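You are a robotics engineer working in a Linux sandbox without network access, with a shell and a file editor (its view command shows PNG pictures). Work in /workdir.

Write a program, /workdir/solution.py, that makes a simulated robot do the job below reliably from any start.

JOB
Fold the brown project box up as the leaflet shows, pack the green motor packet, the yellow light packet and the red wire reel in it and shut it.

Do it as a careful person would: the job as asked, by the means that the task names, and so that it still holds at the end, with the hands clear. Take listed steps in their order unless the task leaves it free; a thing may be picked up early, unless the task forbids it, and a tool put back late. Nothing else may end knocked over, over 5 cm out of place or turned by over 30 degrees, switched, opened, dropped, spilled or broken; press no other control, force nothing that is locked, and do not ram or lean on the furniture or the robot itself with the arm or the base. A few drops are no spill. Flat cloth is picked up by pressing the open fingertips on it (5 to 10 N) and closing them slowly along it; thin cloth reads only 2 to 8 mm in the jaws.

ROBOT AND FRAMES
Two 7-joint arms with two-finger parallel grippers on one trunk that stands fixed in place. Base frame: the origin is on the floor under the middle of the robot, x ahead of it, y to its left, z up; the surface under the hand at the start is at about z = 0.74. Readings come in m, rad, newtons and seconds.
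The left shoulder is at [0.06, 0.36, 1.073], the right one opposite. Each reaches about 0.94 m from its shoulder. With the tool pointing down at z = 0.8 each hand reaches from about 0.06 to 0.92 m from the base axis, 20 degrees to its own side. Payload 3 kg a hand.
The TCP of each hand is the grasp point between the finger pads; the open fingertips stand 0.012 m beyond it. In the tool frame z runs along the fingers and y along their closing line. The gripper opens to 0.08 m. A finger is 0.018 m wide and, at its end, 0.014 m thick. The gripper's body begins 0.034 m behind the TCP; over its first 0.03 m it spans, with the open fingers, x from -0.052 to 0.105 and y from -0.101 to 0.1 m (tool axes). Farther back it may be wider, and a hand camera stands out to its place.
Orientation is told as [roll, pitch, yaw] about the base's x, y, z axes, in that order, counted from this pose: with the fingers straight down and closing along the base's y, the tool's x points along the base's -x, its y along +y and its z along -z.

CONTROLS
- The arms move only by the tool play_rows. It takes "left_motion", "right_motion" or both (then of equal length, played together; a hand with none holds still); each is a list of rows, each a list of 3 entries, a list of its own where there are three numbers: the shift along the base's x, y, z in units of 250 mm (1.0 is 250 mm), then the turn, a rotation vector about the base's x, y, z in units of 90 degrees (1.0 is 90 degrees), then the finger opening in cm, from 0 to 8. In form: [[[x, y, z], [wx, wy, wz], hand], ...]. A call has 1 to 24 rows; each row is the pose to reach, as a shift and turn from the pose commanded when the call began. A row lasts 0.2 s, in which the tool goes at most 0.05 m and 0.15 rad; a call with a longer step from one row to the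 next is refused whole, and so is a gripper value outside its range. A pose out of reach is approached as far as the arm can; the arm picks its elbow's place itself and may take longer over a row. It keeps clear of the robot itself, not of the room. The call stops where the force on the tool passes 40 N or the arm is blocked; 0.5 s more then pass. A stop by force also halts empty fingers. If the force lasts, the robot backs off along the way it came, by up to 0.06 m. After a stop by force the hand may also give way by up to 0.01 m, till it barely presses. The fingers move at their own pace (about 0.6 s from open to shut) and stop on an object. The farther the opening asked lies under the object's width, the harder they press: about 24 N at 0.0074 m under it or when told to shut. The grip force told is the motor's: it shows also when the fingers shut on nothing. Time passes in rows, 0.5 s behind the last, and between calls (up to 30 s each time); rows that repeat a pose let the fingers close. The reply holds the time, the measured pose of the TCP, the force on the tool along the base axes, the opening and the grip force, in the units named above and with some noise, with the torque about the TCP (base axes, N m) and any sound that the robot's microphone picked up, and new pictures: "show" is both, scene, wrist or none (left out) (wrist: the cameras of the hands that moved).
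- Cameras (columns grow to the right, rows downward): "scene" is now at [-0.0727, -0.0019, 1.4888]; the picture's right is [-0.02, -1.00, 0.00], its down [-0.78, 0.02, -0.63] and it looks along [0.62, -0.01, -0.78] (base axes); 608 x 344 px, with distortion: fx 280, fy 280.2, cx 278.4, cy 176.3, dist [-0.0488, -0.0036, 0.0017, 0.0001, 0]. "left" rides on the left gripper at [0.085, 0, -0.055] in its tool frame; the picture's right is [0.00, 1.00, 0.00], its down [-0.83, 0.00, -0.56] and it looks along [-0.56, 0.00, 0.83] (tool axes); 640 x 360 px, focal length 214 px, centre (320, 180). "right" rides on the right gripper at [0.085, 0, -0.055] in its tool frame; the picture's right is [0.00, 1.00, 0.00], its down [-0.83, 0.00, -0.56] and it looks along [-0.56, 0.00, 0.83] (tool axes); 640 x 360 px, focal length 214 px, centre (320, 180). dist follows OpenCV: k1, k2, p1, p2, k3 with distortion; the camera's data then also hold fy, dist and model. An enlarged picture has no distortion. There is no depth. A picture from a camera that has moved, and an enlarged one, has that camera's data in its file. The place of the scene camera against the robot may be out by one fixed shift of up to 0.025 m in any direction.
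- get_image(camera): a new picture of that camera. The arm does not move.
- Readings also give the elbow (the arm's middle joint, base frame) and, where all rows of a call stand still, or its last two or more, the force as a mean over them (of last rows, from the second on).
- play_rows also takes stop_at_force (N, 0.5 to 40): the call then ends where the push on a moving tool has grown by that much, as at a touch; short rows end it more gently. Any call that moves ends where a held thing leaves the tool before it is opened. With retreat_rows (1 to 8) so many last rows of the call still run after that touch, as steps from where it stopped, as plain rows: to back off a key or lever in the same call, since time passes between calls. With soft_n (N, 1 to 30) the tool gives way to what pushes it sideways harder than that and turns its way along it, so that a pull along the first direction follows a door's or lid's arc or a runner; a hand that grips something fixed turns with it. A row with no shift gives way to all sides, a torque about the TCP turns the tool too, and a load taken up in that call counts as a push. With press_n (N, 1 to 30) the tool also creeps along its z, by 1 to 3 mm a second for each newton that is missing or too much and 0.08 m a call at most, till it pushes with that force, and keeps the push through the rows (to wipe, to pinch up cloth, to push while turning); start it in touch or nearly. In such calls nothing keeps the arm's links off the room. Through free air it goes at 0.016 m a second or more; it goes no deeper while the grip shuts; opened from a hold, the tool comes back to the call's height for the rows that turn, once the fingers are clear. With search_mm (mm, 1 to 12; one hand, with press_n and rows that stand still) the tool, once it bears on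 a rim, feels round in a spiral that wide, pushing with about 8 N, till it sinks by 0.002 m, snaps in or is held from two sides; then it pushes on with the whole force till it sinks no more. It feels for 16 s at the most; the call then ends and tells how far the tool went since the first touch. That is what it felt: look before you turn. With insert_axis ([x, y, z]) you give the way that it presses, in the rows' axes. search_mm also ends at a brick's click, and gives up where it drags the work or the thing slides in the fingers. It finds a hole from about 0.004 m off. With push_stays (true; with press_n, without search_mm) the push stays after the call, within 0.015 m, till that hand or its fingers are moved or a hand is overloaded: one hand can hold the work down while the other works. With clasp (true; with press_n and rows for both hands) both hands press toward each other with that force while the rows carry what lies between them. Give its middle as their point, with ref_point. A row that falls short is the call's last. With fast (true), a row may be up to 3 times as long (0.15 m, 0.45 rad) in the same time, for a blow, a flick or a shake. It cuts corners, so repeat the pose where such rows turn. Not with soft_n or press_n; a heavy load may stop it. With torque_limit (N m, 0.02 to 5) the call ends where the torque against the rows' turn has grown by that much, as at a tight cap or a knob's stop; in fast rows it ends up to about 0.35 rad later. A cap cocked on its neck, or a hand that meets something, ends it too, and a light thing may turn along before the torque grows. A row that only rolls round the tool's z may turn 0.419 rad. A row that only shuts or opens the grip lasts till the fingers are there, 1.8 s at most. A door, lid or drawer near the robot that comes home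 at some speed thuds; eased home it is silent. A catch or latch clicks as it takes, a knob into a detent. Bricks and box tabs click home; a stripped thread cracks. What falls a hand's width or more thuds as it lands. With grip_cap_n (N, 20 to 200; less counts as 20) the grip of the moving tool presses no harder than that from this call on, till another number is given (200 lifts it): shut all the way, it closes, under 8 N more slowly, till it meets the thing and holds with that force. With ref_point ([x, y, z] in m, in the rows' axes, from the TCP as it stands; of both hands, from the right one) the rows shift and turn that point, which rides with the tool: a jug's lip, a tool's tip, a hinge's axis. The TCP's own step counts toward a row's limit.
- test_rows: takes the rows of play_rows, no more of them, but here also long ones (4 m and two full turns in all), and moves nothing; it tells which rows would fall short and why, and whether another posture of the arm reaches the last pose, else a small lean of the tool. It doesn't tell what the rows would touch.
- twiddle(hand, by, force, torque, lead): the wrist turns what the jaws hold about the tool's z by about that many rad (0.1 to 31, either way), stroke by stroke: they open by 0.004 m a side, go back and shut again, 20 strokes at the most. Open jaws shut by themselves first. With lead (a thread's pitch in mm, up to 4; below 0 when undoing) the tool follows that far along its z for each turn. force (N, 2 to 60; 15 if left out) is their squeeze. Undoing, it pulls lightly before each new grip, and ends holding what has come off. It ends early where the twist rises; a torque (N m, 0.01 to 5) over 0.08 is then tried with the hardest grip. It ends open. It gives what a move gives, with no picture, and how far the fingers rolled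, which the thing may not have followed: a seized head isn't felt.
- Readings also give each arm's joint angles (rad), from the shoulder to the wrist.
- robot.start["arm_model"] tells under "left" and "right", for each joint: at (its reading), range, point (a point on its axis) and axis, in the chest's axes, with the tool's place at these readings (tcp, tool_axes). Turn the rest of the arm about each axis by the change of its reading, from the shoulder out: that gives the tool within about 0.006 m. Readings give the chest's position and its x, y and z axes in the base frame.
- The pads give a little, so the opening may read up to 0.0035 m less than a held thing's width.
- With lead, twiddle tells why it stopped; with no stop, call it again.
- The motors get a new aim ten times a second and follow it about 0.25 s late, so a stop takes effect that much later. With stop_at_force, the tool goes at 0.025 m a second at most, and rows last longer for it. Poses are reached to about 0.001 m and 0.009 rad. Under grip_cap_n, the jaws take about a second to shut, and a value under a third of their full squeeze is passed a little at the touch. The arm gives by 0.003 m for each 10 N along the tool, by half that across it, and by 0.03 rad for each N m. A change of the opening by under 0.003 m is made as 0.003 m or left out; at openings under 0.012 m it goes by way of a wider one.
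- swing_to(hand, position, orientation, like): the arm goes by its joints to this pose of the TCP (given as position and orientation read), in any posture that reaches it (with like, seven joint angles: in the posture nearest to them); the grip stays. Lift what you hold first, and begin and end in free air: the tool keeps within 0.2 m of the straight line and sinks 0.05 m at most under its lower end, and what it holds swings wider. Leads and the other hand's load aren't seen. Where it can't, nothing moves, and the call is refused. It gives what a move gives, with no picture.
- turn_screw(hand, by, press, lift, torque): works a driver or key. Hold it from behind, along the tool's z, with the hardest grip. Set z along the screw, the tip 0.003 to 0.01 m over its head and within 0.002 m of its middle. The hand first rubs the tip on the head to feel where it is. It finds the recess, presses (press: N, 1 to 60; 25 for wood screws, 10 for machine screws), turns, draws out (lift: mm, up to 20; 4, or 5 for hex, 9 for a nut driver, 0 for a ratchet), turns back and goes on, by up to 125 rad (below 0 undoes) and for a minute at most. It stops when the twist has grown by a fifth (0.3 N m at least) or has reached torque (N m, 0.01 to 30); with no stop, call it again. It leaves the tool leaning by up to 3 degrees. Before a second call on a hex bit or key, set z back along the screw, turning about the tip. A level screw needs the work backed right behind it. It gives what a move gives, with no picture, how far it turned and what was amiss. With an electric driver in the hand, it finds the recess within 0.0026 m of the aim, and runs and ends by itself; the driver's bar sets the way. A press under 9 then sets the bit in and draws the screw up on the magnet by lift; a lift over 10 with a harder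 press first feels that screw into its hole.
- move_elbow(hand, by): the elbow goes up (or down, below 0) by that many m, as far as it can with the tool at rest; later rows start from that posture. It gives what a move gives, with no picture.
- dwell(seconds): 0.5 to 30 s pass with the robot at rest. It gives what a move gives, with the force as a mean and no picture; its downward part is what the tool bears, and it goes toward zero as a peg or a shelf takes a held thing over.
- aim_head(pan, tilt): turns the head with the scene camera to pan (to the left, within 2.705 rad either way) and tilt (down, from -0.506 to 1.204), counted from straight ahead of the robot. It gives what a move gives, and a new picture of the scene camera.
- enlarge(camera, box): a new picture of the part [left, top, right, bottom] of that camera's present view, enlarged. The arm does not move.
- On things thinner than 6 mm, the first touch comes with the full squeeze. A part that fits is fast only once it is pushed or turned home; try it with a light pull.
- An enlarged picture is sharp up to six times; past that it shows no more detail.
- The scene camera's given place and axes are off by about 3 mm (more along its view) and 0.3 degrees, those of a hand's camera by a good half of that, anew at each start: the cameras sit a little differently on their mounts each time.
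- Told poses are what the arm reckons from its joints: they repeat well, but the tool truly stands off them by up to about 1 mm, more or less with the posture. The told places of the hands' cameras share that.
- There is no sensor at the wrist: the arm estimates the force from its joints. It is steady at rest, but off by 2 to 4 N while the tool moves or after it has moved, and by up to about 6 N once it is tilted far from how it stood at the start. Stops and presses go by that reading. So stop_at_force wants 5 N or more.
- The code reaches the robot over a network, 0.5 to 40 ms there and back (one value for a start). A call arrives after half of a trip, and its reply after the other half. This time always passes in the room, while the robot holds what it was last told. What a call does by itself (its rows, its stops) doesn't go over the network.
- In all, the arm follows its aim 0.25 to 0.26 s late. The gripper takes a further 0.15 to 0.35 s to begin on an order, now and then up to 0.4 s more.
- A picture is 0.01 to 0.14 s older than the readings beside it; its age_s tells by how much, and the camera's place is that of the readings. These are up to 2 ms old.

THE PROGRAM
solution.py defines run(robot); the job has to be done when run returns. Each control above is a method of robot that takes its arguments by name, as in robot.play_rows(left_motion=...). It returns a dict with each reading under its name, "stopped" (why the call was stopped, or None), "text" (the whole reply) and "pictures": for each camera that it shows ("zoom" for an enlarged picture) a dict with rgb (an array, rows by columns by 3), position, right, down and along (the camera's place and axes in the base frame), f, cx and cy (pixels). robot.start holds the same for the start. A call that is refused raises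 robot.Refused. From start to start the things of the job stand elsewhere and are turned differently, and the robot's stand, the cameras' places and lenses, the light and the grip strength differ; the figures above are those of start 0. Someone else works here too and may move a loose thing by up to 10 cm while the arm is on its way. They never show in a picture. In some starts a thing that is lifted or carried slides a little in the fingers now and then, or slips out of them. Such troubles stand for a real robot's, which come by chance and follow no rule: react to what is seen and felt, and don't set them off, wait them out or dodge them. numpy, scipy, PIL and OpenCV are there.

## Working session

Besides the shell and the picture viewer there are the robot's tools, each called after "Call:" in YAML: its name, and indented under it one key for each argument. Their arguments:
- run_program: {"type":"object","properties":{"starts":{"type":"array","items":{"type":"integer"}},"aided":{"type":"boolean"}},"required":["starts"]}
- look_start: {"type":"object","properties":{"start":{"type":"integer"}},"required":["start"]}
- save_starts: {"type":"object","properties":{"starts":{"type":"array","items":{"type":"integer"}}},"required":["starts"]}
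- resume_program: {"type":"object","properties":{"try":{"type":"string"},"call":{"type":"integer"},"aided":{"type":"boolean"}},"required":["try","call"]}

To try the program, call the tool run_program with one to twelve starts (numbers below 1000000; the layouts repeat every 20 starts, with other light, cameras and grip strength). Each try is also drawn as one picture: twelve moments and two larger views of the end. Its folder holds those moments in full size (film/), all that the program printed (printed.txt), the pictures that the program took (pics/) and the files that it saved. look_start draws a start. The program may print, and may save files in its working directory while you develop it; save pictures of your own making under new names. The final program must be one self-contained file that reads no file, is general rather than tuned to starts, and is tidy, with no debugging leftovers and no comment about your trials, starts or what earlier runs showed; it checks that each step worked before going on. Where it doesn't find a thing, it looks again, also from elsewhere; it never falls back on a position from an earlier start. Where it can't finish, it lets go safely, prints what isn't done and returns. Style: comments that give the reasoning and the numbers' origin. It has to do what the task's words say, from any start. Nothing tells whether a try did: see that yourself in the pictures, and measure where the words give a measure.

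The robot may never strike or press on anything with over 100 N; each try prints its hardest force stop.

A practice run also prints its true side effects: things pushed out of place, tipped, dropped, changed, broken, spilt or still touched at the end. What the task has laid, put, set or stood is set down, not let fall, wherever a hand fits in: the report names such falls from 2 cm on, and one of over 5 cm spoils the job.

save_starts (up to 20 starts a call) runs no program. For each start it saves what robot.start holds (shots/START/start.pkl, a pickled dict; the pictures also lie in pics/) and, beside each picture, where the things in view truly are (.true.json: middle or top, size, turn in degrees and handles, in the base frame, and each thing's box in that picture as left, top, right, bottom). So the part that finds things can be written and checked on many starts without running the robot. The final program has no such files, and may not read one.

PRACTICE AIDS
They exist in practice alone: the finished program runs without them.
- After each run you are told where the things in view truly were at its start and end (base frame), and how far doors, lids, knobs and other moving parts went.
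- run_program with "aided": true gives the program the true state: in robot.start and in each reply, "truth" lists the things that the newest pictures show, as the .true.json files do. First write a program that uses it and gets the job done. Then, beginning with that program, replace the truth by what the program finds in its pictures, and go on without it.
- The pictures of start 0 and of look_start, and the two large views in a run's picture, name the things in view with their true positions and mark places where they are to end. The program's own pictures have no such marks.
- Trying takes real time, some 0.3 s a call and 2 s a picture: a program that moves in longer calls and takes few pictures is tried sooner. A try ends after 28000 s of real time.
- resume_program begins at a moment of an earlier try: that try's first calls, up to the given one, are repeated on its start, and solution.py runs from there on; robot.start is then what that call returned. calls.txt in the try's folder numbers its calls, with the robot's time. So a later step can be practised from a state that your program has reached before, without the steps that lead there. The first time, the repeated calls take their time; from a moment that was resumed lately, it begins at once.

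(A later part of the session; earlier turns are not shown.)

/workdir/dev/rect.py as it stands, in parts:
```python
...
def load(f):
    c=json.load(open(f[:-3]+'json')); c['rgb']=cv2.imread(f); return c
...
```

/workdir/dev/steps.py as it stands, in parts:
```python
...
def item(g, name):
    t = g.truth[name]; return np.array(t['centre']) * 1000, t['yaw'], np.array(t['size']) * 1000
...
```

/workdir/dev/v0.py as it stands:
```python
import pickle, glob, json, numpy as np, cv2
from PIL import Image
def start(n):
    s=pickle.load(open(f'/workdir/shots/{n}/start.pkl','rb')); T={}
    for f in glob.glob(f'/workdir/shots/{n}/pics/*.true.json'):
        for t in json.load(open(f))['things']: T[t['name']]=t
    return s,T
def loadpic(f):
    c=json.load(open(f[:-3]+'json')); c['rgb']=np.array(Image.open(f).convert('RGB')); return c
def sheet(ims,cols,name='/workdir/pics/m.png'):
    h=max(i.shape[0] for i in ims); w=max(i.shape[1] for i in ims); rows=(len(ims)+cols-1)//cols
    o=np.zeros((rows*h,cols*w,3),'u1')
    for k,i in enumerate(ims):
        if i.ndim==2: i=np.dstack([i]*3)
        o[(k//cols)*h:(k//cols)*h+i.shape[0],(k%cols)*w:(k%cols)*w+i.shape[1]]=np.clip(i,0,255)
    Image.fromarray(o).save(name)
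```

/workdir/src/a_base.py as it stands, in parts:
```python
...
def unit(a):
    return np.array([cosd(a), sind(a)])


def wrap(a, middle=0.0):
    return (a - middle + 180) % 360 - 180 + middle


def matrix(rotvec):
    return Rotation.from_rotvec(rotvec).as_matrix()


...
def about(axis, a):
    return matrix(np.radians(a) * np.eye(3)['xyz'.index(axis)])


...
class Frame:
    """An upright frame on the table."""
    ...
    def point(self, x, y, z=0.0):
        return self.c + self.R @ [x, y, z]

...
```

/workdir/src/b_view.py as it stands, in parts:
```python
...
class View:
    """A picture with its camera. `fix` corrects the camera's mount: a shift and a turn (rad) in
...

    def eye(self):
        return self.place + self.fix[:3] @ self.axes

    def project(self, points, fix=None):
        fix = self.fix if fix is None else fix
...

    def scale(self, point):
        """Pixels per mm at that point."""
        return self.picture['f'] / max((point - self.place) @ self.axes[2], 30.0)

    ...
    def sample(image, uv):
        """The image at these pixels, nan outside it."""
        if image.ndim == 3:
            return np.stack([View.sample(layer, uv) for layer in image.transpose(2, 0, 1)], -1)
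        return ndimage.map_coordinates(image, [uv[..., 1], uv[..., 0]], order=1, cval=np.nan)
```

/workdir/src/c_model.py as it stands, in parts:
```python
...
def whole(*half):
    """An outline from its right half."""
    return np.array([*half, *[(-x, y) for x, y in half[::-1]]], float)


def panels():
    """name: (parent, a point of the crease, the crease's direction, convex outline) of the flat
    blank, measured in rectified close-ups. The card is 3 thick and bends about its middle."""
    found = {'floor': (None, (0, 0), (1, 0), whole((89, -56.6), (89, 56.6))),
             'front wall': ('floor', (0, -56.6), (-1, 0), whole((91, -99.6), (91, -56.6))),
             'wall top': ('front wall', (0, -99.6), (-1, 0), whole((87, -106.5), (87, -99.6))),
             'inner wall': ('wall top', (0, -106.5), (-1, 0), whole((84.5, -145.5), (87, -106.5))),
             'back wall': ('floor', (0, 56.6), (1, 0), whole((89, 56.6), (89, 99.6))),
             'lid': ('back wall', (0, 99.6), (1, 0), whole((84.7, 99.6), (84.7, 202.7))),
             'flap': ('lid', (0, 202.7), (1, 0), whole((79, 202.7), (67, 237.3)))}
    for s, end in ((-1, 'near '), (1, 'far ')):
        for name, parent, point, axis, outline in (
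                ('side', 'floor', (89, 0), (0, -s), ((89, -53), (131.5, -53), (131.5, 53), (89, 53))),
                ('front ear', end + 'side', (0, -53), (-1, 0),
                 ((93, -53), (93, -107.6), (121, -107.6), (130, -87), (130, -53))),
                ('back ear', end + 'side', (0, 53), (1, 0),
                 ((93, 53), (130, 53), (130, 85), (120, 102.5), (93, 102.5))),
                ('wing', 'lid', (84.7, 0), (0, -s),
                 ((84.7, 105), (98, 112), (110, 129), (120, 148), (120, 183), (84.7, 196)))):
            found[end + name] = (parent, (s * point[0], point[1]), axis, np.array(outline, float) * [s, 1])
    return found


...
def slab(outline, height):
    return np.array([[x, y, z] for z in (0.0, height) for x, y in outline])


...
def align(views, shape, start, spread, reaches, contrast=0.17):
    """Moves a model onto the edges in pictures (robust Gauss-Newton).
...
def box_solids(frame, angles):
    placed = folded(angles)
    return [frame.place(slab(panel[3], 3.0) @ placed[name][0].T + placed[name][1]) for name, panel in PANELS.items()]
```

View /workdir/pics/m.png

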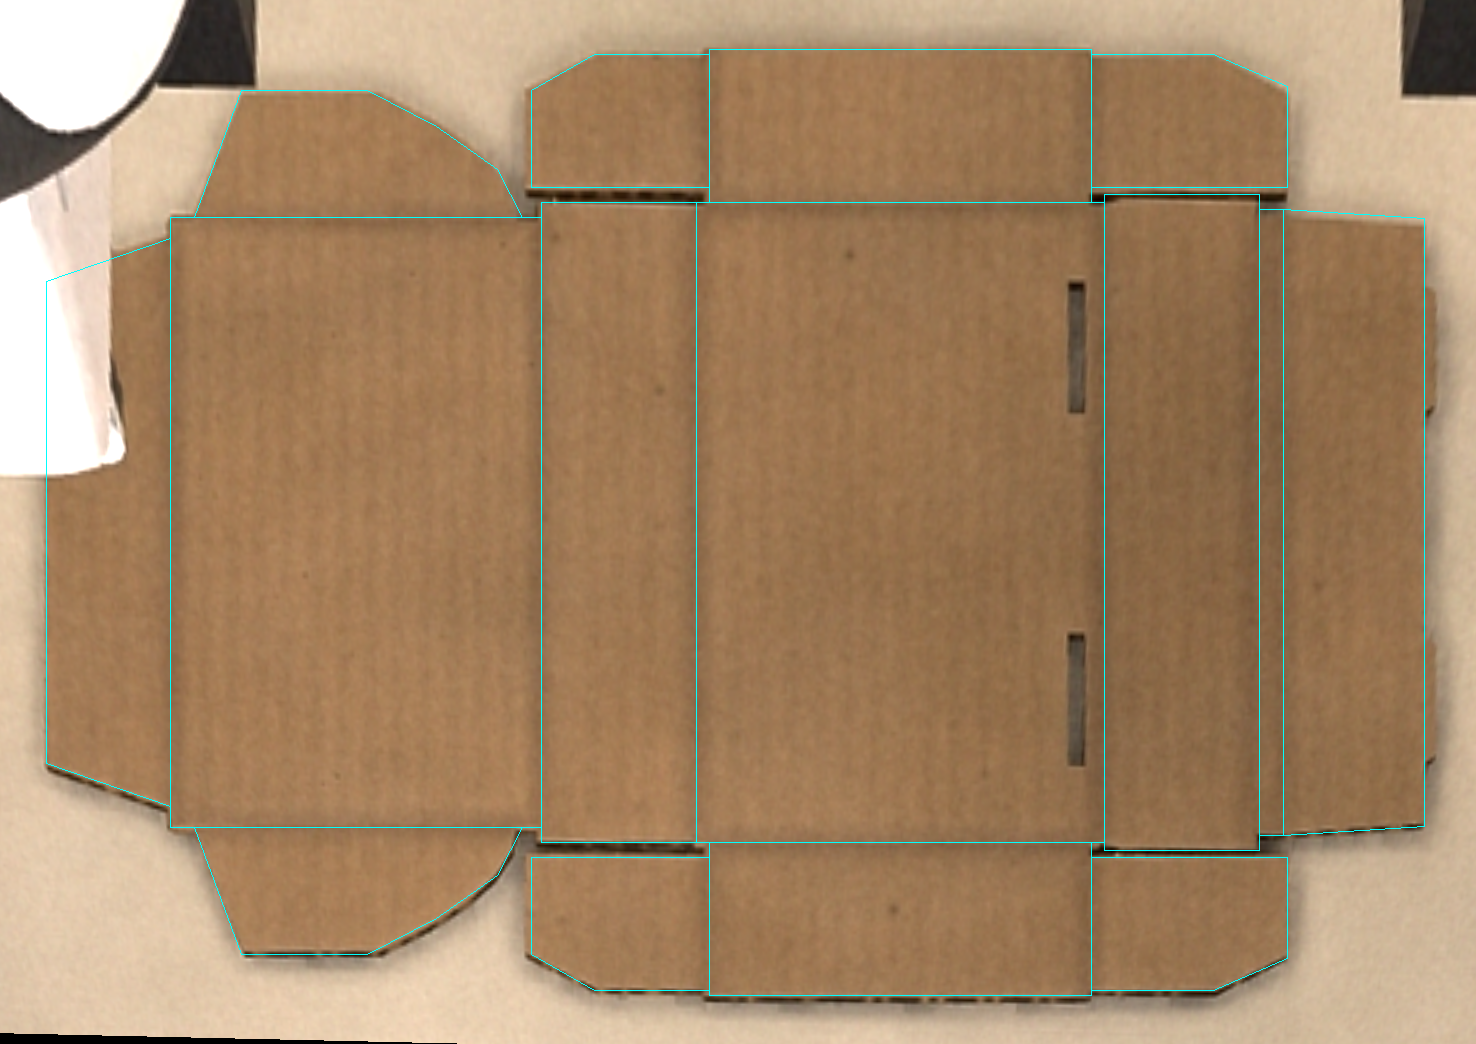

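```bash
cd /workdir/src; python3 - <<'E'
s=open('c_model.py').read()
s=s.replace("whole((91, -99.6), (91, -56.6))","whole((90.3, -99.6), (90.3, -56.6))").replace("whole((87, -106.5), (87, -99.6))","whole((86.5, -106.5), (86.5, -99.6))").replace("whole((84.5, -145.5), (87, -106.5))","whole((83.7, -145.5), (86.5, -106.5))")
s=s.replace("(130, 85), (120, 102.5), (93, 102.5)","(130, 86), (120.5, 103.5), (93, 103.5)").replace("(98, 112), (110, 129), (120, 148)","(98, 111.5), (110, 128), (120, 146.5)")
s=s.replace("""                ('wing', 'lid',""","""                ('tab', 'inner wall', (0, -145.5), (-1, 0), ((32, -145.5), (34, -148.7), (66, -148.7), (68, -145.5))),
                ('wing', 'lid',""")
open('c_model.py','w').write(s)
E
cat > /workdir/dev/v1.py <<'E'
exec(open('/workdir/dev/v0.py').read())
for f in('a_base','b_view'): exec(open(f'/workdir/src/{f}.py').read())
np.set_printoptions(precision=2,suppress=True,linewidth=200)
R={}
for n in range(20):
    s,T=start(n)
    for cam in('scene','left','right'):
        v=View(s['pictures'][cam],np.zeros(6))
        X,Y=np.meshgrid(np.arange(750,400,-4.),np.arange(330,-400,-4.),indexing='ij'); z=v.sample(v.hue,v.project(np.stack([X,Y,X*0+740],-1))).reshape(-1,2); z=z[~np.isnan(z[:,0])]
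        if len(z)<1500: continue
        m=np.median(z,0)
        for k in range(6): m=z[np.linalg.norm(z-m,axis=1)<.08].mean(0)
        R.setdefault((cam=='scene','table'),[]).append(m)
        for t in json.load(open(f'/workdir/shots/{n}/pics/000_{cam}.true.json'))['things']:
            if t['name'] in('green motor packet','yellow light packet','red wire reel','brown project box','brass thumb nut'):
                l,tp,r,b=t['box']; cx,cy,w,h=(l+r)//2,(tp+b)//2,max(1,(r-l)//4),max(1,(b-tp)//4)
                if w*h<3 or l<1 or tp<1 or r>600: continue
                R.setdefault((cam=='scene',t['name']),[]).append(np.median(v.hue[cy-h:cy+h+1,cx-w:cx+w+1].reshape(-1,2),0)-m)
for k in sorted(R): a=np.array(R[k]); print(k,len(a),np.percentile(a,[0,10,50,90,100],axis=0).T.tolist().__repr__() and np.percentile(a,[0,10,50,90,100],axis=0).T.ravel())
print(np.array([np.r_[start(n)[0]['left_position'],start(n)[0]['right_position']] for n in range(20)]).min(0),np.array([np.r_[start(n)[0]['left_position'],start(n)[0]['right_position']] for n in range(20)]).max(0))
E
python3 /workdir/dev/v1.py
```

```text
Traceback (most recent call last):
  File "/workdir/dev/v1.py", line 16, in <module>
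    l,tp,r,b=t['box']; cx,cy,w,h=(l+r)//2,(tp+b)//2,max(1,(r-l)//4),max(1,(b-tp)//4)
             ~^^^^^^^
KeyError: 'box'
```

```bash
cd /workdir; python3 -c "
import json;print([t for t in json.load(open('shots/0/pics/000_scene.true.json'))['things'] if 'reel' in t['name'] or 'green' in t['name']])"; sed -i "s/t\['box'\]/[int(q) for q in t[[k for k in t if 'box' in k or 'pix' in k][0]]]/" dev/v1.py; python3 dev/v1.py
```

```text
[{'name': 'green motor packet', 'centre': [0.624, 0.235, 0.75], 'size': [0.058, 0.038, 0.02], 'yaw': -130.0, 'tilt': 0, 'foot_top_z': [0.74, 0.76], 'box': [198, 149, 217, 166]}, {'name': 'red wire reel', 'centre': [0.583, -0.242, 0.75], 'size': [0.042, 0.042, 0.02], 'yaw': 102.0, 'tilt': 0, 'foot_top_z': [0.74, 0.76], 'box': [336, 158, 349, 170]}]Traceback (most recent call last):
  File "/workdir/dev/v1.py", line 16, in <module>
    l,tp,r,b=[int(q) for q in t[[k for k in t if 'box' in k or 'pix' in k][0]]]; cx,cy,w,h=(l+r)//2,(tp+b)//2,max(1,(r-l)//4),max(1,(b-tp)//4)
                                ~~~~~~~~~~~~~~~~~~~~~~~~~~~~~~~~~~~~~~~~~~^^^
IndexError: list index out of range
```

```bash
cd /workdir; sed -i "s/            if t\['name'\] in(/            if 'box' in t and t['name'] in(/" dev/v1.py; python3 dev/v1.py
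```

```text
(False, 'brass thumb nut') 7 [0.26 0.26 0.27 0.28 0.28 0.99 1.   1.05 1.1  1.16]
(False, 'brown project box') 19 [0.   0.12 0.15 0.15 0.15 0.   0.14 0.19 0.19 0.2 ]
(False, 'green motor packet') 12 [-0.61 -0.49 -0.48 -0.41 -0.38 -0.02  0.14  0.17  0.19  0.2 ]
(False, 'red wire reel') 11 [ 0.57  0.68  0.79  0.93  1.04 -0.17 -0.03 -0.01  0.02  0.02]
(False, 'table') 40 [0.02 0.04 0.07 0.11 0.36 0.1  0.14 0.16 0.21 0.35]
(False, 'yellow light packet') 24 [0.08 0.23 0.25 0.26 0.26 0.41 0.73 0.8  0.86 0.87]
(True, 'brass thumb nut') 2 [0.27 0.27 0.28 0.28 0.28 0.85 0.86 0.88 0.9  0.9 ]
(True, 'brown project box') 20 [0.14 0.15 0.15 0.15 0.15 0.17 0.18 0.18 0.19 0.2 ]
(True, 'green motor packet') 20 [-0.53 -0.5  -0.47 -0.43 -0.42  0.1   0.14  0.16  0.17  0.19]
(True, 'red wire reel') 20 [ 0.48  0.52  0.63  0.74  0.8  -0.06 -0.05 -0.02  0.    0.03]
(True, 'table') 20 [0.04 0.05 0.07 0.09 0.12 0.13 0.14 0.17 0.19 0.21]
(True, 'yellow light packet') 20 [0.22 0.22 0.23 0.24 0.24 0.69 0.7  0.72 0.74 0.77]
[ 0.39  0.12  0.99  0.48 -0.41  0.98] [ 0.66  0.44  1.06  0.67 -0.03  1.07]
```

```bash
cd /workdir/src; cat > d_find.py <<'E'
# ---------------------------------------------------------------- finding things

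class TopView:
    """The table as seen from straight above, with rows along x and columns along y."""
    STEP = 4.0

    def __init__(self, view):
        x, y = np.meshgrid(np.arange(120, 1100, self.STEP), np.arange(-700, 700, self.STEP), indexing='ij')
        self.xy = np.dstack([x, y])
        uv = view.project(np.dstack([x, y, np.full_like(x, TABLE)]))
        hue = np.nan_to_num(view.sample(view.hue, uv), nan=9.0)
        light = np.nan_to_num(view.sample(ndimage.gaussian_filter(view.light, 1), uv))
        # Most of what lies in front of the robot is bare table, so the commonest hue is its hue.
        ahead = (abs(x - 570) < 200) & (abs(y) < 380)
        common = np.median(hue[ahead], 0)
        for _ in range(6):
            like = np.linalg.norm(hue - common, axis=2) < 0.07
            common = hue[like & ahead].mean(0)
        hue = hue - common
        self.card = np.linalg.norm(hue - CARD_HUE, axis=2) < 0.11
        # The floor has the table's hue but little more than half its brightness.
        self.bare = (np.linalg.norm(ndimage.gaussian_filter(hue, (1, 1, 0)), axis=2) < 0.06) & (
            light > np.median(light[like & ahead]) - 0.3)

    def cell(self, point):
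        return np.round((np.asarray(point)[..., :2] - self.xy[0, 0]) / self.STEP).astype(int)

    def cover(self, frame):
        """The cells under the flat blank."""
        mask = np.zeros(self.card.shape, np.uint8)
        for corners in box_solids(frame, {}):
            cv2.fillConvexPoly(mask, cv2.convexHull(self.cell(corners)[:, ::-1].astype(np.int32)), 1)
        return mask > 0

    def blank(self):
        """The flat blank's rough place, by matching its shape, and the share of it that matches."""
        best, middle, half = (0.0, None), np.array(self.card.shape) // 2, 62
        card = np.pad(self.card, half).astype(np.float32)
        for yaw in range(0, 360, 5):
            shift = about('z', yaw)[:2, 1] * MIDDLE
            mask = self.cover(Frame(*(self.xy[tuple(middle)] - shift), yaw))
            mask = mask[middle[0] - half:middle[0] + half + 1, middle[1] - half:middle[1] + half + 1]
            pattern = 2.0 * mask - ndimage.binary_dilation(mask, iterations=5)
            score = cv2.matchTemplate(card, pattern.astype(np.float32), cv2.TM_CCORR) / mask.sum()
            if score.max() > best[0]:
                best = (score.max(), Frame(*(self.xy[np.unravel_index(score.argmax(), score.shape)] - shift), yaw))
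        return best[::-1]

    def room(self, frame, spots):
        """For each cell, how far it is from the table's edge and from all but the job's things."""
        ours = self.cover(frame)
        for spot in spots:
            ours |= np.linalg.norm(self.xy - spot[:2], axis=2) < 45
        # Their shadows count as table too, but not what lies under a corner that overhangs.
        table = ndimage.binary_opening(self.bare, iterations=2)
        parts, _ = ndimage.label(table | ndimage.binary_dilation(ours, iterations=4))
        whole_top = parts == parts[tuple(self.cell(frame.c))]
        rows = (whole_top & table).sum(1) > 200 / self.STEP
        whole_top[:rows.argmax()] = False
        whole_top = ndimage.binary_closing(whole_top, iterations=2)
        return ndimage.distance_transform_edt(whole_top) * self.STEP


# Hues are log(red / green) and log(green / blue). The card's is given against the table's; the
# things' tests lie about halfway between their own hues and those of card and table.
CARD_HUE = (0.15, 0.18)
MIDDLE = 44.0       # Y of the flat blank's middle
Item = namedtuple('Item', 'name size tint least slot')
ITEMS = (Item('red wire reel', (42, 42, 20), (1.0, -0.6), 0.27, (0, 26)),
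         Item('green motor packet', (58, 38, 20), (-1.0, 0.0), 0.15, (44, -9)),
         Item('yellow light packet', (55, 36, 18), (-0.3, 1.0), 0.5, (-44, -9)))
Found = namedtuple('Found', 'frame size')       # the frame's X runs along the thing's length


def item_solid(frame, size, floor):
    if size[0] == size[1]:
        # Only the reel's label and wire are red; its white flanges stand 3 mm beyond them.
        outline = (size[0] / 2 - 3) * unit(np.arange(0, 360, 30)).T
    else:
        outline = whole((size[0] / 2, -size[1] / 2), (size[0] / 2, size[1] / 2))
    return frame.place(slab(outline, size[2]) + [0, 0, floor])


def overlap(a, b):
    """Shared area over joint area of two convex outlines."""
    a, b = (cv2.convexHull(np.float32(points)) for points in (a, b))
    shared = cv2.intersectConvexConvex(a, b)[0]
    return shared / max(cv2.contourArea(a) + cv2.contourArea(b) - shared, 1.0)


def find_item(view, item, near, within, floor=0.0):
    """The thing of that colour and shape that lies within this distance of `near`, or None."""
    tint = view.hue @ np.float32(item.tint)
    mask = (tint > item.least) & (view.light > 2.6)
    gap = max(1, round(3 * view.scale(near)))           # bridges the lettering
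    parts, _ = ndimage.label(ndimage.binary_dilation(ndimage.binary_opening(mask), iterations=gap))
    length, width, height = item.size
    lying = [item.size] if length == width else [item.size, (length, height, width)]
    best = (0.6, None)
    for k, window in enumerate(ndimage.find_objects(parts), 1):
        pixels = np.argwhere(mask[window] & (parts[window] == k))[:, ::-1] + [window[1].start, window[0].start]
        if len(pixels) < 15:
            continue
        hull = cv2.convexHull(np.float32(pixels))[:, 0]
        middle = (hull.min(0) + hull.max(0)) / 2
        for size in lying:
            place = view.on_plane(middle, TABLE + floor + size[2] / 2)
            if np.linalg.norm((place - near)[:2]) > within:
                continue
            for yaw in range(0, 180, 10):
                frame = Frame(*place[:2], yaw)
                # A packet is taken to stand on its side only where that fits clearly better.
                score = overlap(hull, view.project(item_solid(frame, size, floor))) - 0.08 * (size != item.size)
                if score > best[0]:
                    best = (score, Found(frame, size))
    if best[1] is None:
        return None
    frame, size = best[1]
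    x, _ = align([(view, tint, lambda x: view.fix)], lambda x: [item_solid(Frame(*x), size, floor)],
                 [*frame.c[:2], frame.yaw], (3, 3, 8), (4, 3, 2), 0.2)
    return Found(Frame(*x), size)


E
python3 - <<'E'
s=open('b_view.py').read()
s=s.replace('''    def eye(self):
        return self.place + self.fix[:3] @ self.axes

''','')
s=s.replace('''    def scale(self, point):''','''    def on_plane(self, uv, z):
        """The point at height z that shows at this pixel."""
        eye = self.place + self.fix[:3] @ self.axes
        to_base = matrix(self.fix[3:]).T @ self.axes
        aim = np.zeros(2)
        for _ in range(5):
            aim += (uv - self.project(eye + 500 * np.r_[aim, 1] @ to_base)) / self.picture['f']
        ray = np.r_[aim, 1] @ to_base
        return eye + ray * (z - eye[2]) / min(ray[2], -1e-3)

    def scale(self, point):''')
open('b_view.py','w').write(s)
E
cat > /workdir/dev/v3.py <<'E'
exec(open('/workdir/dev/v0.py').read())
import time
for f in('a_base','b_view','c_model','d_find'): exec(open(f'/workdir/src/{f}.py').read())
np.set_printoptions(precision=1,suppress=True,linewidth=200)
ims=[]
for n in range(20):
    s,T=start(n); v=View(s['pictures']['scene'],np.zeros(6)); t=time.time()
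    top=TopView(v); F,sc=top.blank()
    x,ok=align([(v,v.brown,lambda x:np.r_[x[3]*v.axes[:,2],0,0,0])],lambda x:box_solids(Frame(*x[:3]),{}),[*F.c[:2],F.yaw,0],[30,30,10,15],[15,10,8],.12)
    b=T['brown project box']; e=x[:2]-np.array(b['centre'][:2])*1e3; F=Frame(*x[:3])
    out='%2d %.2f %.2f e%s z%.0f yaw %.1f'%(n,sc,ok.mean(),e,x[3],wrap(x[2]-b['yaw'])); sp=[]
    for it in ITEMS:
        f=find_item(v,it,F.point(0,44),480); t=T[it.name]
        if f is None: out+=' | none'; continue
        sp.append(f.frame.c); out+=' | %s %.0f %d'%(f.frame.c[:2]-np.array(t['centre'][:2])*1e3-e,wrap(2*(f.frame.yaw-t['yaw']))/2*(it.size[0]>50),f.size[2])
    top=TopView(v); r=top.room(F,sp); m=F.point(0,44); c=top.cell(m); col=np.flatnonzero(r[:,c[1]]>0)
    print(out,'| table x %.0f..%.0f'%(120+4*col[0]-e[0],120+4*col[-1]-e[0]),'mid %.0f'%(m[0]-e[0]-120-4*col[0]+e[0]))
    im=np.dstack([(r>0)*60+r*.7,top.bare*120,top.cover(F)*200])[::-1,::-1]; ims.append(im)
sheet(ims,5)
E
python3 /workdir/dev/v3.py
```

```text
 0 0.97 0.89 e[-14.3   3.4] z1 yaw 0.0 | [ 1.6 -2.1] -0 20 | [ 1.2 -0.7] -12 20 | [-0.4  0.7] -3 18 | table x 362..862 mid 221
 1 0.95 0.96 e[-10.5  -1.8] z4 yaw 0.5 | [ 1.  -5.5] 0 20 | [-4.5 -0.5] -0 20 | [-2.2 -2.6] -8 18 | table x 371..895 mid 209
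 2 0.95 0.85 e[19.9  2.8] z-1 yaw 0.3 | [ 5.2 -3.7] -0 20 | [-4.2  0.6] 0 20 | [-3.4 -1. ] -6 18 | table x 276..728 mid 234
 3 0.95 0.89 e[15.6 -0.9] z7 yaw 0.1 | none | [-1.8  4.1] 8 20 | [-1.   1.5] 9 18 | table x 324..788 mid 255
 4 0.95 0.79 e[ 6.4 15. ] z8 yaw 0.7 | none | [2.6 1.2] -19 20 | [1.7 2.4] 2 18 | table x 426..902 mid 245
 5 0.97 0.79 e[-7.7  0.2] z-4 yaw -0.4 | [ 2.3 -0.7] 0 20 | [2.7 3.4] -1 20 | [1.1 2.1] -26 18 | table x 264..708 mid 171
 6 0.94 0.84 e[ 1.  13.9] z9 yaw -0.3 | [ 3.  -4.1] -0 20 | [4.  4.3] -2 20 | [3.4 0.7] -11 18 | table x 263..767 mid 189
 7 0.97 0.88 e[-4.9 16.8] z1 yaw -0.3 | [ 0.5 -2.4] -0 20 | [0.3 2. ] 9 20 | [-0.5  3.1] -13 18 | table x 265..765 mid 198
 8 0.96 0.93 e[ -2.7 -11.4] z3 yaw 0.2 | [ 3.3 -4.5] -0 20 | [-5.4  1.2] 2 20 | [-0.6  4.2] -6 18 | table x 275..795 mid 286
 9 0.97 0.92 e[-6.9 -4.1] z-3 yaw 0.7 | none | [-3.9  2.1] -0 20 | [-2.  1.] 3 18 | table x 371..795 mid 219
10 0.96 0.66 e[ 4.7 16.5] z1 yaw 0.5 | [ 3.1 -2.7] 0 20 | [-2.3 -2.8] 3 20 | [-1.9 -2.1] -3 18 | table x 267..715 mid 145
11 0.95 0.91 e[ -7.2 -11.6] z8 yaw 0.0 | none | [-2.   0.7] -7 20 | [-3.   2.7] 2 18 | table x 263..751 mid 203
12 0.94 0.93 e[ 11.7 -13.8] z8 yaw -0.3 | none | [-1.1  2.4] 8 20 | [3.4 3.4] -9 18 | table x 276..740 mid 218
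13 0.96 0.87 e[13.8 -4. ] z1 yaw -0.4 | [ 0.1 -3.8] 0 20 | [-2.1  1.8] 5 20 | [1.1 1.4] -18 18 | table x 374..866 mid 284
14 0.97 0.92 e[ -7.  -16.5] z1 yaw 0.0 | [ 2.2 -1.7] -0 20 | [1.9 4.9] -1 20 | [-0.1 -0.3] -0 18 | table x 375..819 mid 250
15 0.94 0.86 e[16.5  7.9] z11 yaw 0.1 | none | [-0.8  1.1] 15 20 | [1.3 1. ] 7 18 | table x 276..720 mid 224
16 0.96 0.89 e[-1.4 16.3] z-1 yaw -0.1 | none | [1.2 1.2] 5 20 | [1.6 1.7] 13 18 | table x 229..757 mid 242
17 0.94 0.87 e[  1.7 -14.2] z2 yaw -0.0 | none | [-1.1  2.3] -2 20 | [3.7 3.6] -5 18 | table x 326..850 mid 212
18 0.96 0.77 e[ 1.2 21.8] z7 yaw 0.2 | none | [1.2 2.1] -7 20 | [-0.8  1.5] -4 18 | table x 311..799 mid 221
19 0.96 0.81 e[10.4  2.8] z5 yaw -0.5 | [-0.  -0.6] 0 20 | [-0.9 -0.3] -4 20 | [-0.2  0.7] 13 18 | table x 266..674 mid 171
```

View /workdir/pics/m.png

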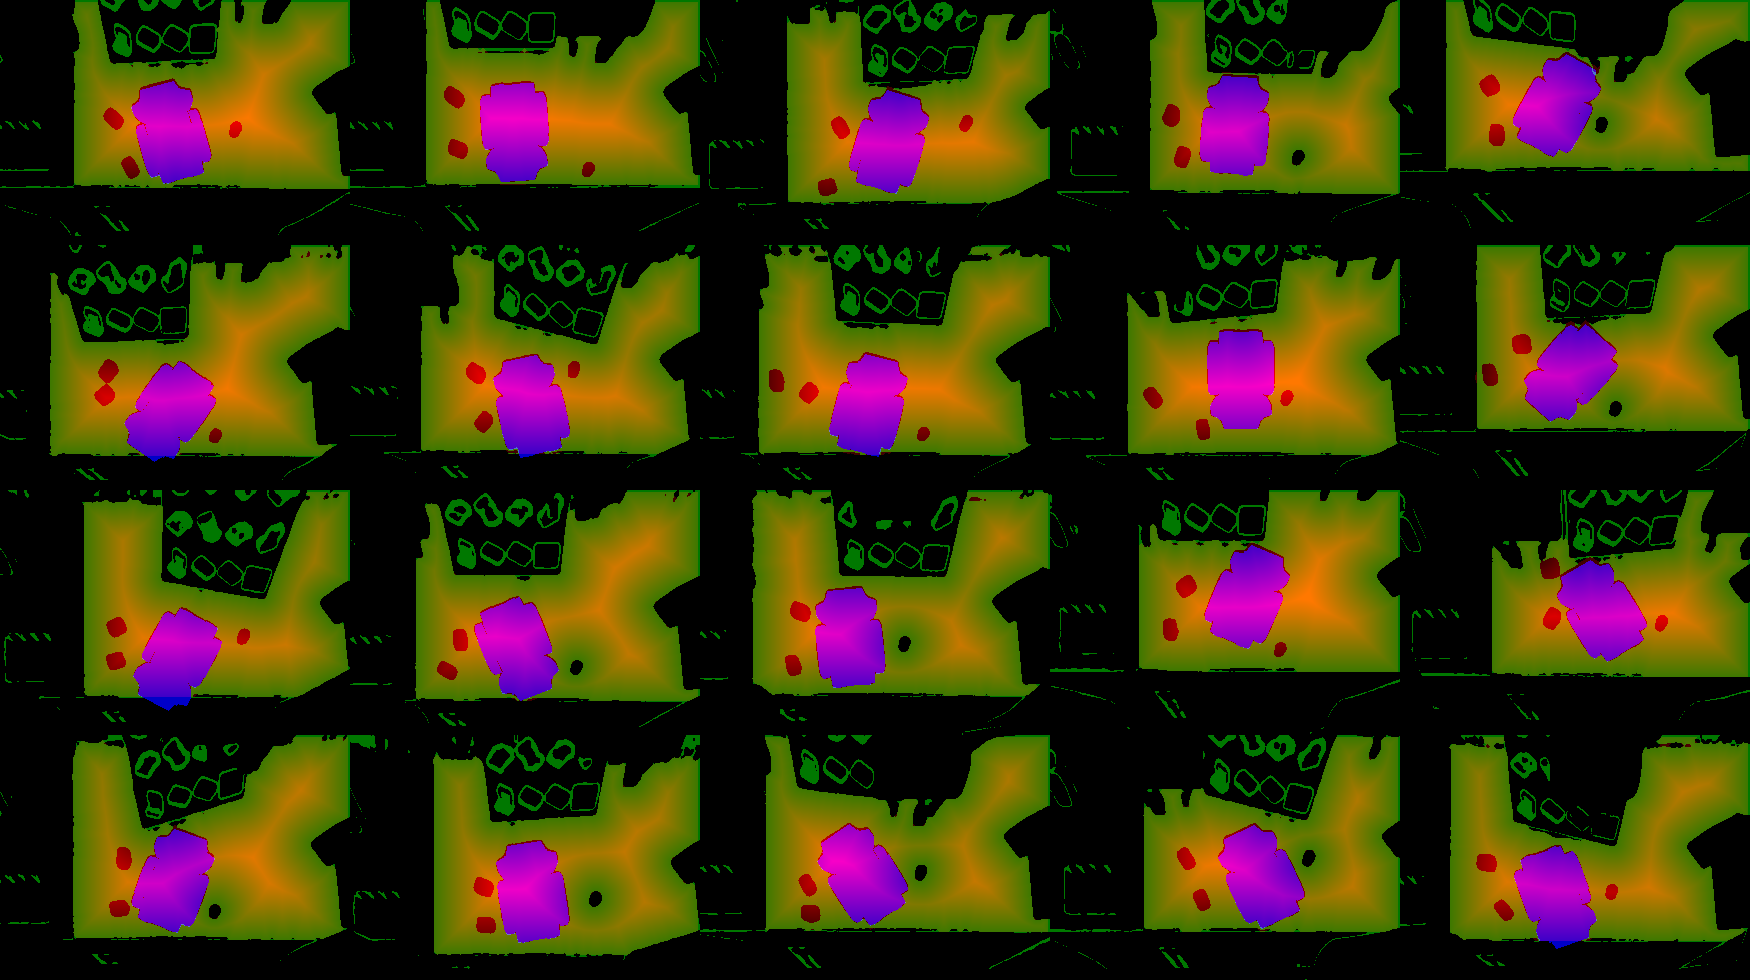

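```bash
cd /workdir/runs; for r in 040 047 048 053; do echo "== $r"; sed -n '/^def main/,$p' ${r}_start0/solution.py; cut -c1-170 ${r}_start0/printed.txt; done; grep -h "STOP" */printed.txt | sort | uniq -c | sort -rn | head -8
```

```text
== 040
def main(g):
    hold(g, 'left', 0, 30, lean=17, high=50)
    g.box(); anchor(g, 'left'); g.rep('held')
    front_up(g)
    hold(g, 'left', 0, 82, lean=28, high=25); g.box(); anchor(g, 'left'); g.rep('held')
    front_roll(g)
    g.zoom('b2', g.F.point(0, -20, 30), 150); g.rep('end')
resync
hold 5.7
hold 8.0
hold 12.3
held #5 box 0,0,1 y2 t0 LBE=-13 LFE=91 LS=89 RBE=-12 RFE=91 RS=88 | l 3,30,5 o80 F -7,3,17 | r 2,-160,70 o0 F -1,1,1
up #11 box 0,1,1 y2 t0 FW=86 IW=4 LBE=-13 LFE=91 LS=89 RBE=-12 RFE=91 RS=88 WT=13 | l 4,31,5 o80 F -3,4,16 | r 0,-68,57 o0 F 3,-2,2
off #12 box 1,0,1 y2 t0 FW=48 LBE=-13 LFE=91 LS=89 RBE=-12 RFE=91 RS=88 WT=8 | l 4,30,5 o80 F -3,4,16 | r 1,-149,50 o0 F 0,0,1
hold 6.5
hold 9.0
hold 14.2
held #17 box 0,0,1 y2 t0 FW=47 LBE=-13 RBE=-12 RFE=91 RS=88 WT=8 | l 2,82,7 o80 F -6,2,19 | r 1,-149,50 o0 F 1,1,2
  0 1,-76,65 | 91 16 6 91 - - | F 2,-2,2 
  1 1,-66,60 | 91 28 12 93 - - | F -1,-2,3 
  2 1,-61,55 | 91 40 12 94 - 88 | F -1,-3,2 
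  (-27, 59, 22) 1,-47,52 | 91 56 10 98 88 88 | F 1,-3,4 t1
  (-24, 54, 22) 1,-43,49 | 91 64 10 98 88 88 | F 0,-3,4 
  (-23, 49, 22) 1,-41,43 | 91 73 10 98 88 88 | F 1,-1,3 
  (-23, 44, 22) 1,-41,39 | 91 81 10 98 88 88 | F 1,-1,5 
  (-24, 39, 22) 1,-41,34 | 91 87 12 97 89 89 | F 3,0,5 
  (-26, 34, 22) 1,-43,28 | 90 98 12 94 90 90 | F 3,2,6 
unheld #30 box -1,-1,1 y2 t0 FW=90 IW=12 LFE=92 LS=90 RFE=92 RS=90 WT=98 | l 5,203,89 o80 F -1,1,0 | r 1,-44,28 o40 F 2,2,7
STOP stopped in row 2 (right hand): the held thing left the tool; the commanded pose is now the measured one
quit #32 box -1,0,1 y2 t0 FW=91 IW=21 LFE=92 LS=91 RFE=92 RS=91 WT=98 | l 5,202,89 o80 F 0,1,0 | r 1,-41,28 o33 F 1,2,5
== 047
def main(g):
    Q = lambda o, z, roll=0: g.F.pose(0, -58.6, z - o * sind(roll), 0, o, ly=-roll, ref=(0, -o / 2))
    g.go(right=[Q(*a) for a in ((40, 29, 16), (40, 23, 9), (37, 17, 3), (36, 10, 0), (32, 7, 0), (26, 7), (26, 7), (21, 9), (21, 9), (16, 11), (16, 11), (12, 13), (12, 13))])
    tr(g, ((8, 14), (0, 14), (0, 10), (0, 6), (0, 3), (0, 0), (0, -2), (0, -4), (0, 3)), Q)
    print([k for k in g.last if not k.startswith(('left', 'right'))])
    P = lambda y, z, o: g.F.pose(0, y, z, 0, o)
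    tr(g, ((-53, 6, 30), (-53, 25, 30), (-53, 60, 30), (-53, 60, 0), (-53, 52, 0), (-53, 49, 0), (-53, 47, 0), (-53, 45, 0), (-53, 43, 0), (-53, 41, 0), (-53, 39, 0), (-53, 38, 0), (-53, 60, 0)), P)
    g.rep('end')
(8, 14) [ -0.9 -54.8  13.4] o9.3 g11 | 90 72 108 [-50.2   4.4] F [0.7 2.4 1.6] t 0
(0, 14) [ -0.5 -58.7  12.9] o9.0 g24 | 90 72 108 [-50.2   4.4] F [1.  0.8 1.2] t 0
(0, 10) [ -0.5 -58.7   8.8] o9.0 g24 | 90 72 108 [-50.2   4.4] F [-0.   1.6  0.1] t 0
(0, 6) [ -0.2 -58.7   5.5] o9.0 g24 | 90 72 108 [-50.2   4.4] F [0.8 1.2 6.2] t 0
(0, 3) [ -0.1 -58.7   5.5] o9.0 g24 | 90 73 108 [-50.2   4.4] F [-1.1  0.1 11.9] t 0
(0, 0) [  0.1 -58.6   5.4] o9.0 g24 | 90 73 107 [-50.2   4.3] F [-1.9 -1.4 18.5] t 0
(0, -2) [  0.2 -58.6   5.3] o9.0 g24 | 90 74 107 [-50.1   4.2] F [-3.4 -2.3 21.5] t 0
(0, -4) [  0.1 -58.5   5.1] o9.0 g24 | 90 77 103 [-50.2   3.9] F [-4.4 -3.3 25.9] t 0
(0, 3) [  0.1 -58.5   5.1] o9.0 g24 | 90 78 103 [-50.2   3.8] F [1.6 1.8 8.7] t 0
['stopped', 'text', 'time_s', 'chest position', 'chest axes', 'head pan, tilt', 'truth', 'pictures']
(-53, 6, 30) [ -0.5 -53.2   4.9] o30.0 g0 | 90 78 101 [-49.1   3.8] F [-1.9  2.2  1.6] t 0
(-53, 25, 30) [ -0.8 -53.7  23.7] o30.0 g0 | 90 78 101 [-49.1   3.8] F [-0.4  1.2 -0.1] t 0
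(-53, 60, 30) [ -1.1 -53.7  59. ] o30.0 g0 | 90 78 101 [-49.1   3.8] F [-0.5 -0.6  0.4] t 0
(-53, 60, 0) [ -1.2 -53.5  59.2] o0.0 g18 | 90 78 101 [-49.1   3.8] F [-0.3 -0.4  0.8] t 0
(-53, 52, 0) [ -1.  -53.4  51.1] o0.0 g18 | 90 78 101 [-49.1   3.8] F [-1.4  2.7  0.4] t 0
(-53, 49, 0) [ -1.  -53.5  48.3] o0.0 g18 | 90 78 101 [-49.1   3.8] F [-1.2  2.7  1. ] t 0
(-53, 47, 0) [ -0.7 -53.1  47.4] o0.0 g18 | 89 80 98 [-49.    3.5] F [-1.6  1.7  3.7] t 0
  >> heard: click, click
CLICK
(-53, 45, 0) [ -0.7 -53.   47.1] o0.0 g18 | 89 81 98 [-49.    3.5] F [-2.9  1.   7.1] t 0
(-53, 43, 0) [ -0.6 -52.4  46.6] o0.0 g18 | 90 81 98 [-49.    3.4] F [-3.8  0.  11.5] t 0
(-53, 41, 0) [ -0.6 -52.1  46.3] o0.0 g18 | 90 83 96 [-49.    3.1] F [-5.   0.4 15.7] t 0
(-53, 39, 0) [ -0.5 -51.9  46.1] o0.0 g18 | 91 86 93 [-49.    2.7] F [-6.7 -0.6 19.4] t 0
(-53, 38, 0) [ -0.5 -51.9  46. ] o0.0 g18 | 91 88 91 [-49.    2.5] F [-7.5 -1.1 21.5] t 0
(-53, 60, 0) [ -0.8 -52.9  58.6] o0.0 g18 | 89 88 91 [-49.    2.7] F [-0.7  1.8  0.4] t 0
end #23 box 0,-3,2 y2 t0 FW=89 IW=91 LBE=-13 LFE=90 LS=90 RFE=90 RS=90 WT=88 | l 7,203,89 o80 F -1,1,-2 | r -1,-53,59 o0 F -1,2,0
== 048
def main(g):
    g.go(left=g.way('left', g.F.pose(0, 200, 90, -90, 80), 830))
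    hold(g, 'right', 0, -54, lean=-33, z0=46, high=70); g.box(); anchor(g, 'right'); g.rep('held')
    ear(g, -1, 1, 'left'); follow(g); ear(g, 1, 1, 'left'); follow(g)
    g.go(left=g.way('left', g.F.pose(0, 260, 90, -90, 0), 830))
    g.zoom('a1', g.F.point(0, 60, 30), 200)
    hold(g, 'right', 0, 103, lean=-30, high=70); g.box(); anchor(g, 'right'); g.rep('held')
    wing(g, -1, 140); wing(g, 1, 140)
    g.zoom('a2', g.F.point(0, 60, 30), 200); g.rep('end')
held #4 box 0,0,2 y2 t0 FW=90 IW=91 LFE=90 LS=90 RBE=-12 RFE=90 RS=90 WT=88 | l 0,201,91 o80 F 0,1,-1 | r 0,-46,51 o80 F -3,-1,22
pinch #7 box 1,0,2 y2 t0 FW=90 IW=91 LBE=155 LFE=90 LS=90 RBE=-12 RFE=90 RS=90 WT=88 | l -80,25,25 o20 F -2,2,-2 | r 1,-46,51 o80 F -2,-1,21
free #8 box 1,0,1 y2 t0 FW=90 IW=91 LBE=90 LFE=90 LS=90 RBE=-12 RFE=90 RS=90 WT=88 | l -71,71,61 o46 F -1,3,-3 | r 1,-46,51 o80 F -2,-1,21
pinch #11 box 0,0,2 y2 t0 FW=89 IW=91 LBE=90 LFE=90 LS=90 RBE=155 RFE=90 RS=90 WT=88 | l 81,26,25 o20 F -2,2,-2 | r 0,-46,51 o80 F -1,0,20
free #12 box 0,0,2 y2 t0 FW=89 IW=91 LBE=90 LFE=90 LS=90 RBE=90 RFE=90 RS=90 WT=88 | l 72,70,61 o46 F -1,2,-1 | r 0,-46,51 o80 F -1,-1,20
  >> taken
  >> 5.04 times; it has an f, cx and cy of its own
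hold 17.7
held #18 box 0,0,2 y2 t0 FW=89 IW=91 LBE=90 LS=90 RBE=90 RS=90 WT=88 | l 0,260,91 o0 F -1,1,-1 | r 0,111,7 o80 F -3,-4,20
lifted #20 box 1,0,2 y1 t0 FW=89 IW=91 LBE=90 LLiW=32 LS=90 RBE=90 RS=90 WT=88 | l -125,166,25 o0 F -7,1,-2 | r 2,111,7 o80 F 5,1,17
over #23 box 0,0,2 y0 t0 FW=89 IW=91 LBE=90 LLiW=134 LS=90 RBE=90 RS=90 WT=88 | l -80,166,24 o0 F -3,0,0 | r 1,110,7 o80 F 5,1,17
back #24 box 0,0,2 y0 t0 FW=89 IW=91 LBE=90 LLiW=79 LS=90 RBE=90 RS=90 WT=88 | l -133,166,65 o0 F 0,0,-1 | r 0,110,7 o80 F 5,1,17
  >> stops so far: 1, the hardest at 40 N
STOP stopped in row 14 (left hand): the force on the tool passed its limit at 40 N (the readings are from after the stop); the commande
  >> 4.06 times; it has an f, cx and cy of its own
quit #26 box 0,0,2 y0 t0 IW=91 LBE=90 LLiW=79 LS=90 RBE=90 RS=90 WT=88 | l 143,166,17 o10 F -1,0,0 | r -2,110,8 o80 F 2,2,2
== 053
def main(g):
    hold(g, 'right', 35, 103, lean=-32, o=40, high=70); g.box(); anchor(g, 'right'); g.rep('held')
    wing(g, -1, 163)
    hold(g, 'right', -15, 112, lean=-32, o=80, high=25); g.box(); anchor(g, 'right'); g.rep('held')
    wing(g, 1, 166)
    lid_flap(g)
    hold(g, 'right', 0, -54, lean=-33, z0=46, high=70); g.box(); anchor(g, 'right'); g.rep('held')
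    lid_up(g); g.box()
    shut(g)
resync
hold 16.8
held #3 box 0,0,2 y2 t0  | l 0,259,91 o0 F -2,3,-2 | r 36,111,8 o40 F -4,-4,19
table at 0.38 [-1.4  3.2  6.5]
  edge [2.  0.4 0.3] [-6.4  1.4  1.3]
lifted #6 box 0,1,2 y1 t0 LLiW=22 Li=5 | l -125,172,23 o0 F -9,3,-3 | r 37,111,8 o40 F 5,-1,18
over #9 box -1,-1,2 y-1 t0 LLiW=156 | l -73,171,15 o0 F -1,-1,3 | r 37,109,8 o39 F 7,-2,17
back #10 box -1,-1,2 y-1 t0 LLiW=93 | l -133,171,63 o0 F -1,1,-2 | r 36,109,8 o39 F 5,-3,17
hold 16.8
held #13 box 0,0,2 y-1 t0 LLiW=93 | l -135,167,64 o0 F 0,1,-1 | r -11,120,8 o80 F -4,-2,19
table at 0.39 [-0.4  1.2  3.3]
  edge [-0.1 -3.1  1.5] [ 3.2 -1.1 -1.7]
lifted #16 box 1,1,2 y0 t0 LLiW=93 RLiW=37 | l 125,172,26 o0 F 4,1,-2 | r -10,120,8 o80 F -2,0,16
over #19 box 0,0,2 y0 t0 LLiW=93 RLiW=162 | l 74,171,14 o0 F 0,0,2 | r -10,119,8 o80 F -2,0,16
back #20 box 0,0,2 y0 t0 LLiW=93 RLiW=97 | l 133,171,64 o0 F -1,0,-3 | r -10,119,8 o80 F -2,0,16
table at 0.36 [-4.   0.8  5.1]
  edge [ 1.5 -1.2  0.5] [ 0.5 10.  -2.2]
lifted #24 box -1,-1,2 y-1 t0 LLiW=93 Li=5 LiF=15 RLiW=97 | l 34,244,19 o0 F 3,13,-3 | r -10,118,9 o80 F -3,-6,22
over #27 box 0,0,2 y0 t0 LLiW=93 RLiW=97 | l 32,212,24 o0 F -1,1,-1 | r -10,119,7 o80 F -1,-5,19
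back #28 box 0,0,2 y0 t0 LLiW=93 RLiW=97 | l 33,252,57 o0 F -2,0,0 | r -10,120,7 o80 F -1,-5,19
held #30 box 0,0,1 y0 t0 RLiW=97 | l 32,252,57 o0 F -1,2,-2 | r 0,-46,51 o80 F -3,-1,22
touch #31 box 0,-1,1 y0 t0 LLiW=93 RLiW=97 | l 2,216,3 o0 F 0,7,6 | r 0,-46,51 o80 F -2,-2,21
lifted #32 box 0,-1,1 y0 t0 LLiW=93 RLiW=97 | l 0,168,95 o0 F 0,1,-1 | r 1,-46,51 o80 F -1,-1,20
rest #34 box 0,-1,1 y0 t0 LLiW=93 | l 0,257,54 o0 F -1,0,-2 | r 1,-46,51 o80 F -2,-2,21
STOP stopped in row 20 (right hand): the force on the tool passed its limit at 40 N (the readings are from after the stop); the command
quit #37 box 0,-2,1 y0 t0 LLiW=93 RLiW=97 | l 1,230,7 o40 F -3,1,-2 | r 1,-46,51 o80 F 1,0,1
      2 STOP stopped in row 14 (left hand): the force on the tool passed its limit at 40 N (the readings are from after the stop); the commande
      1 STOP stopped in row 8 (right hand): the force on the tool passed its limit at 40 N (the readings are from after the stop); the commande
      1 STOP stopped in row 7 (right hand): the force on the tool passed its limit at 40 N (the readings are from after the stop); the commande
      1 STOP stopped in row 7 (left hand): the force on the tool passed its limit at 40 N (the readings are from after the stop); the commanded
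      1 STOP stopped in row 5 (right hand): the force on the tool passed its limit at 40 N (the readings are from after the stop); the commande
      1 STOP stopped in row 4 (right hand): the force on the tool changed by as much as was asked; the commanded pose now lies on the row's lin
      1 STOP stopped in row 3 (left hand): the force on the tool passed its limit a
      1 STOP stopped in row 20 (right hand): the force on the tool passed its limit at 40 N (the readings are from after the stop); the command
```

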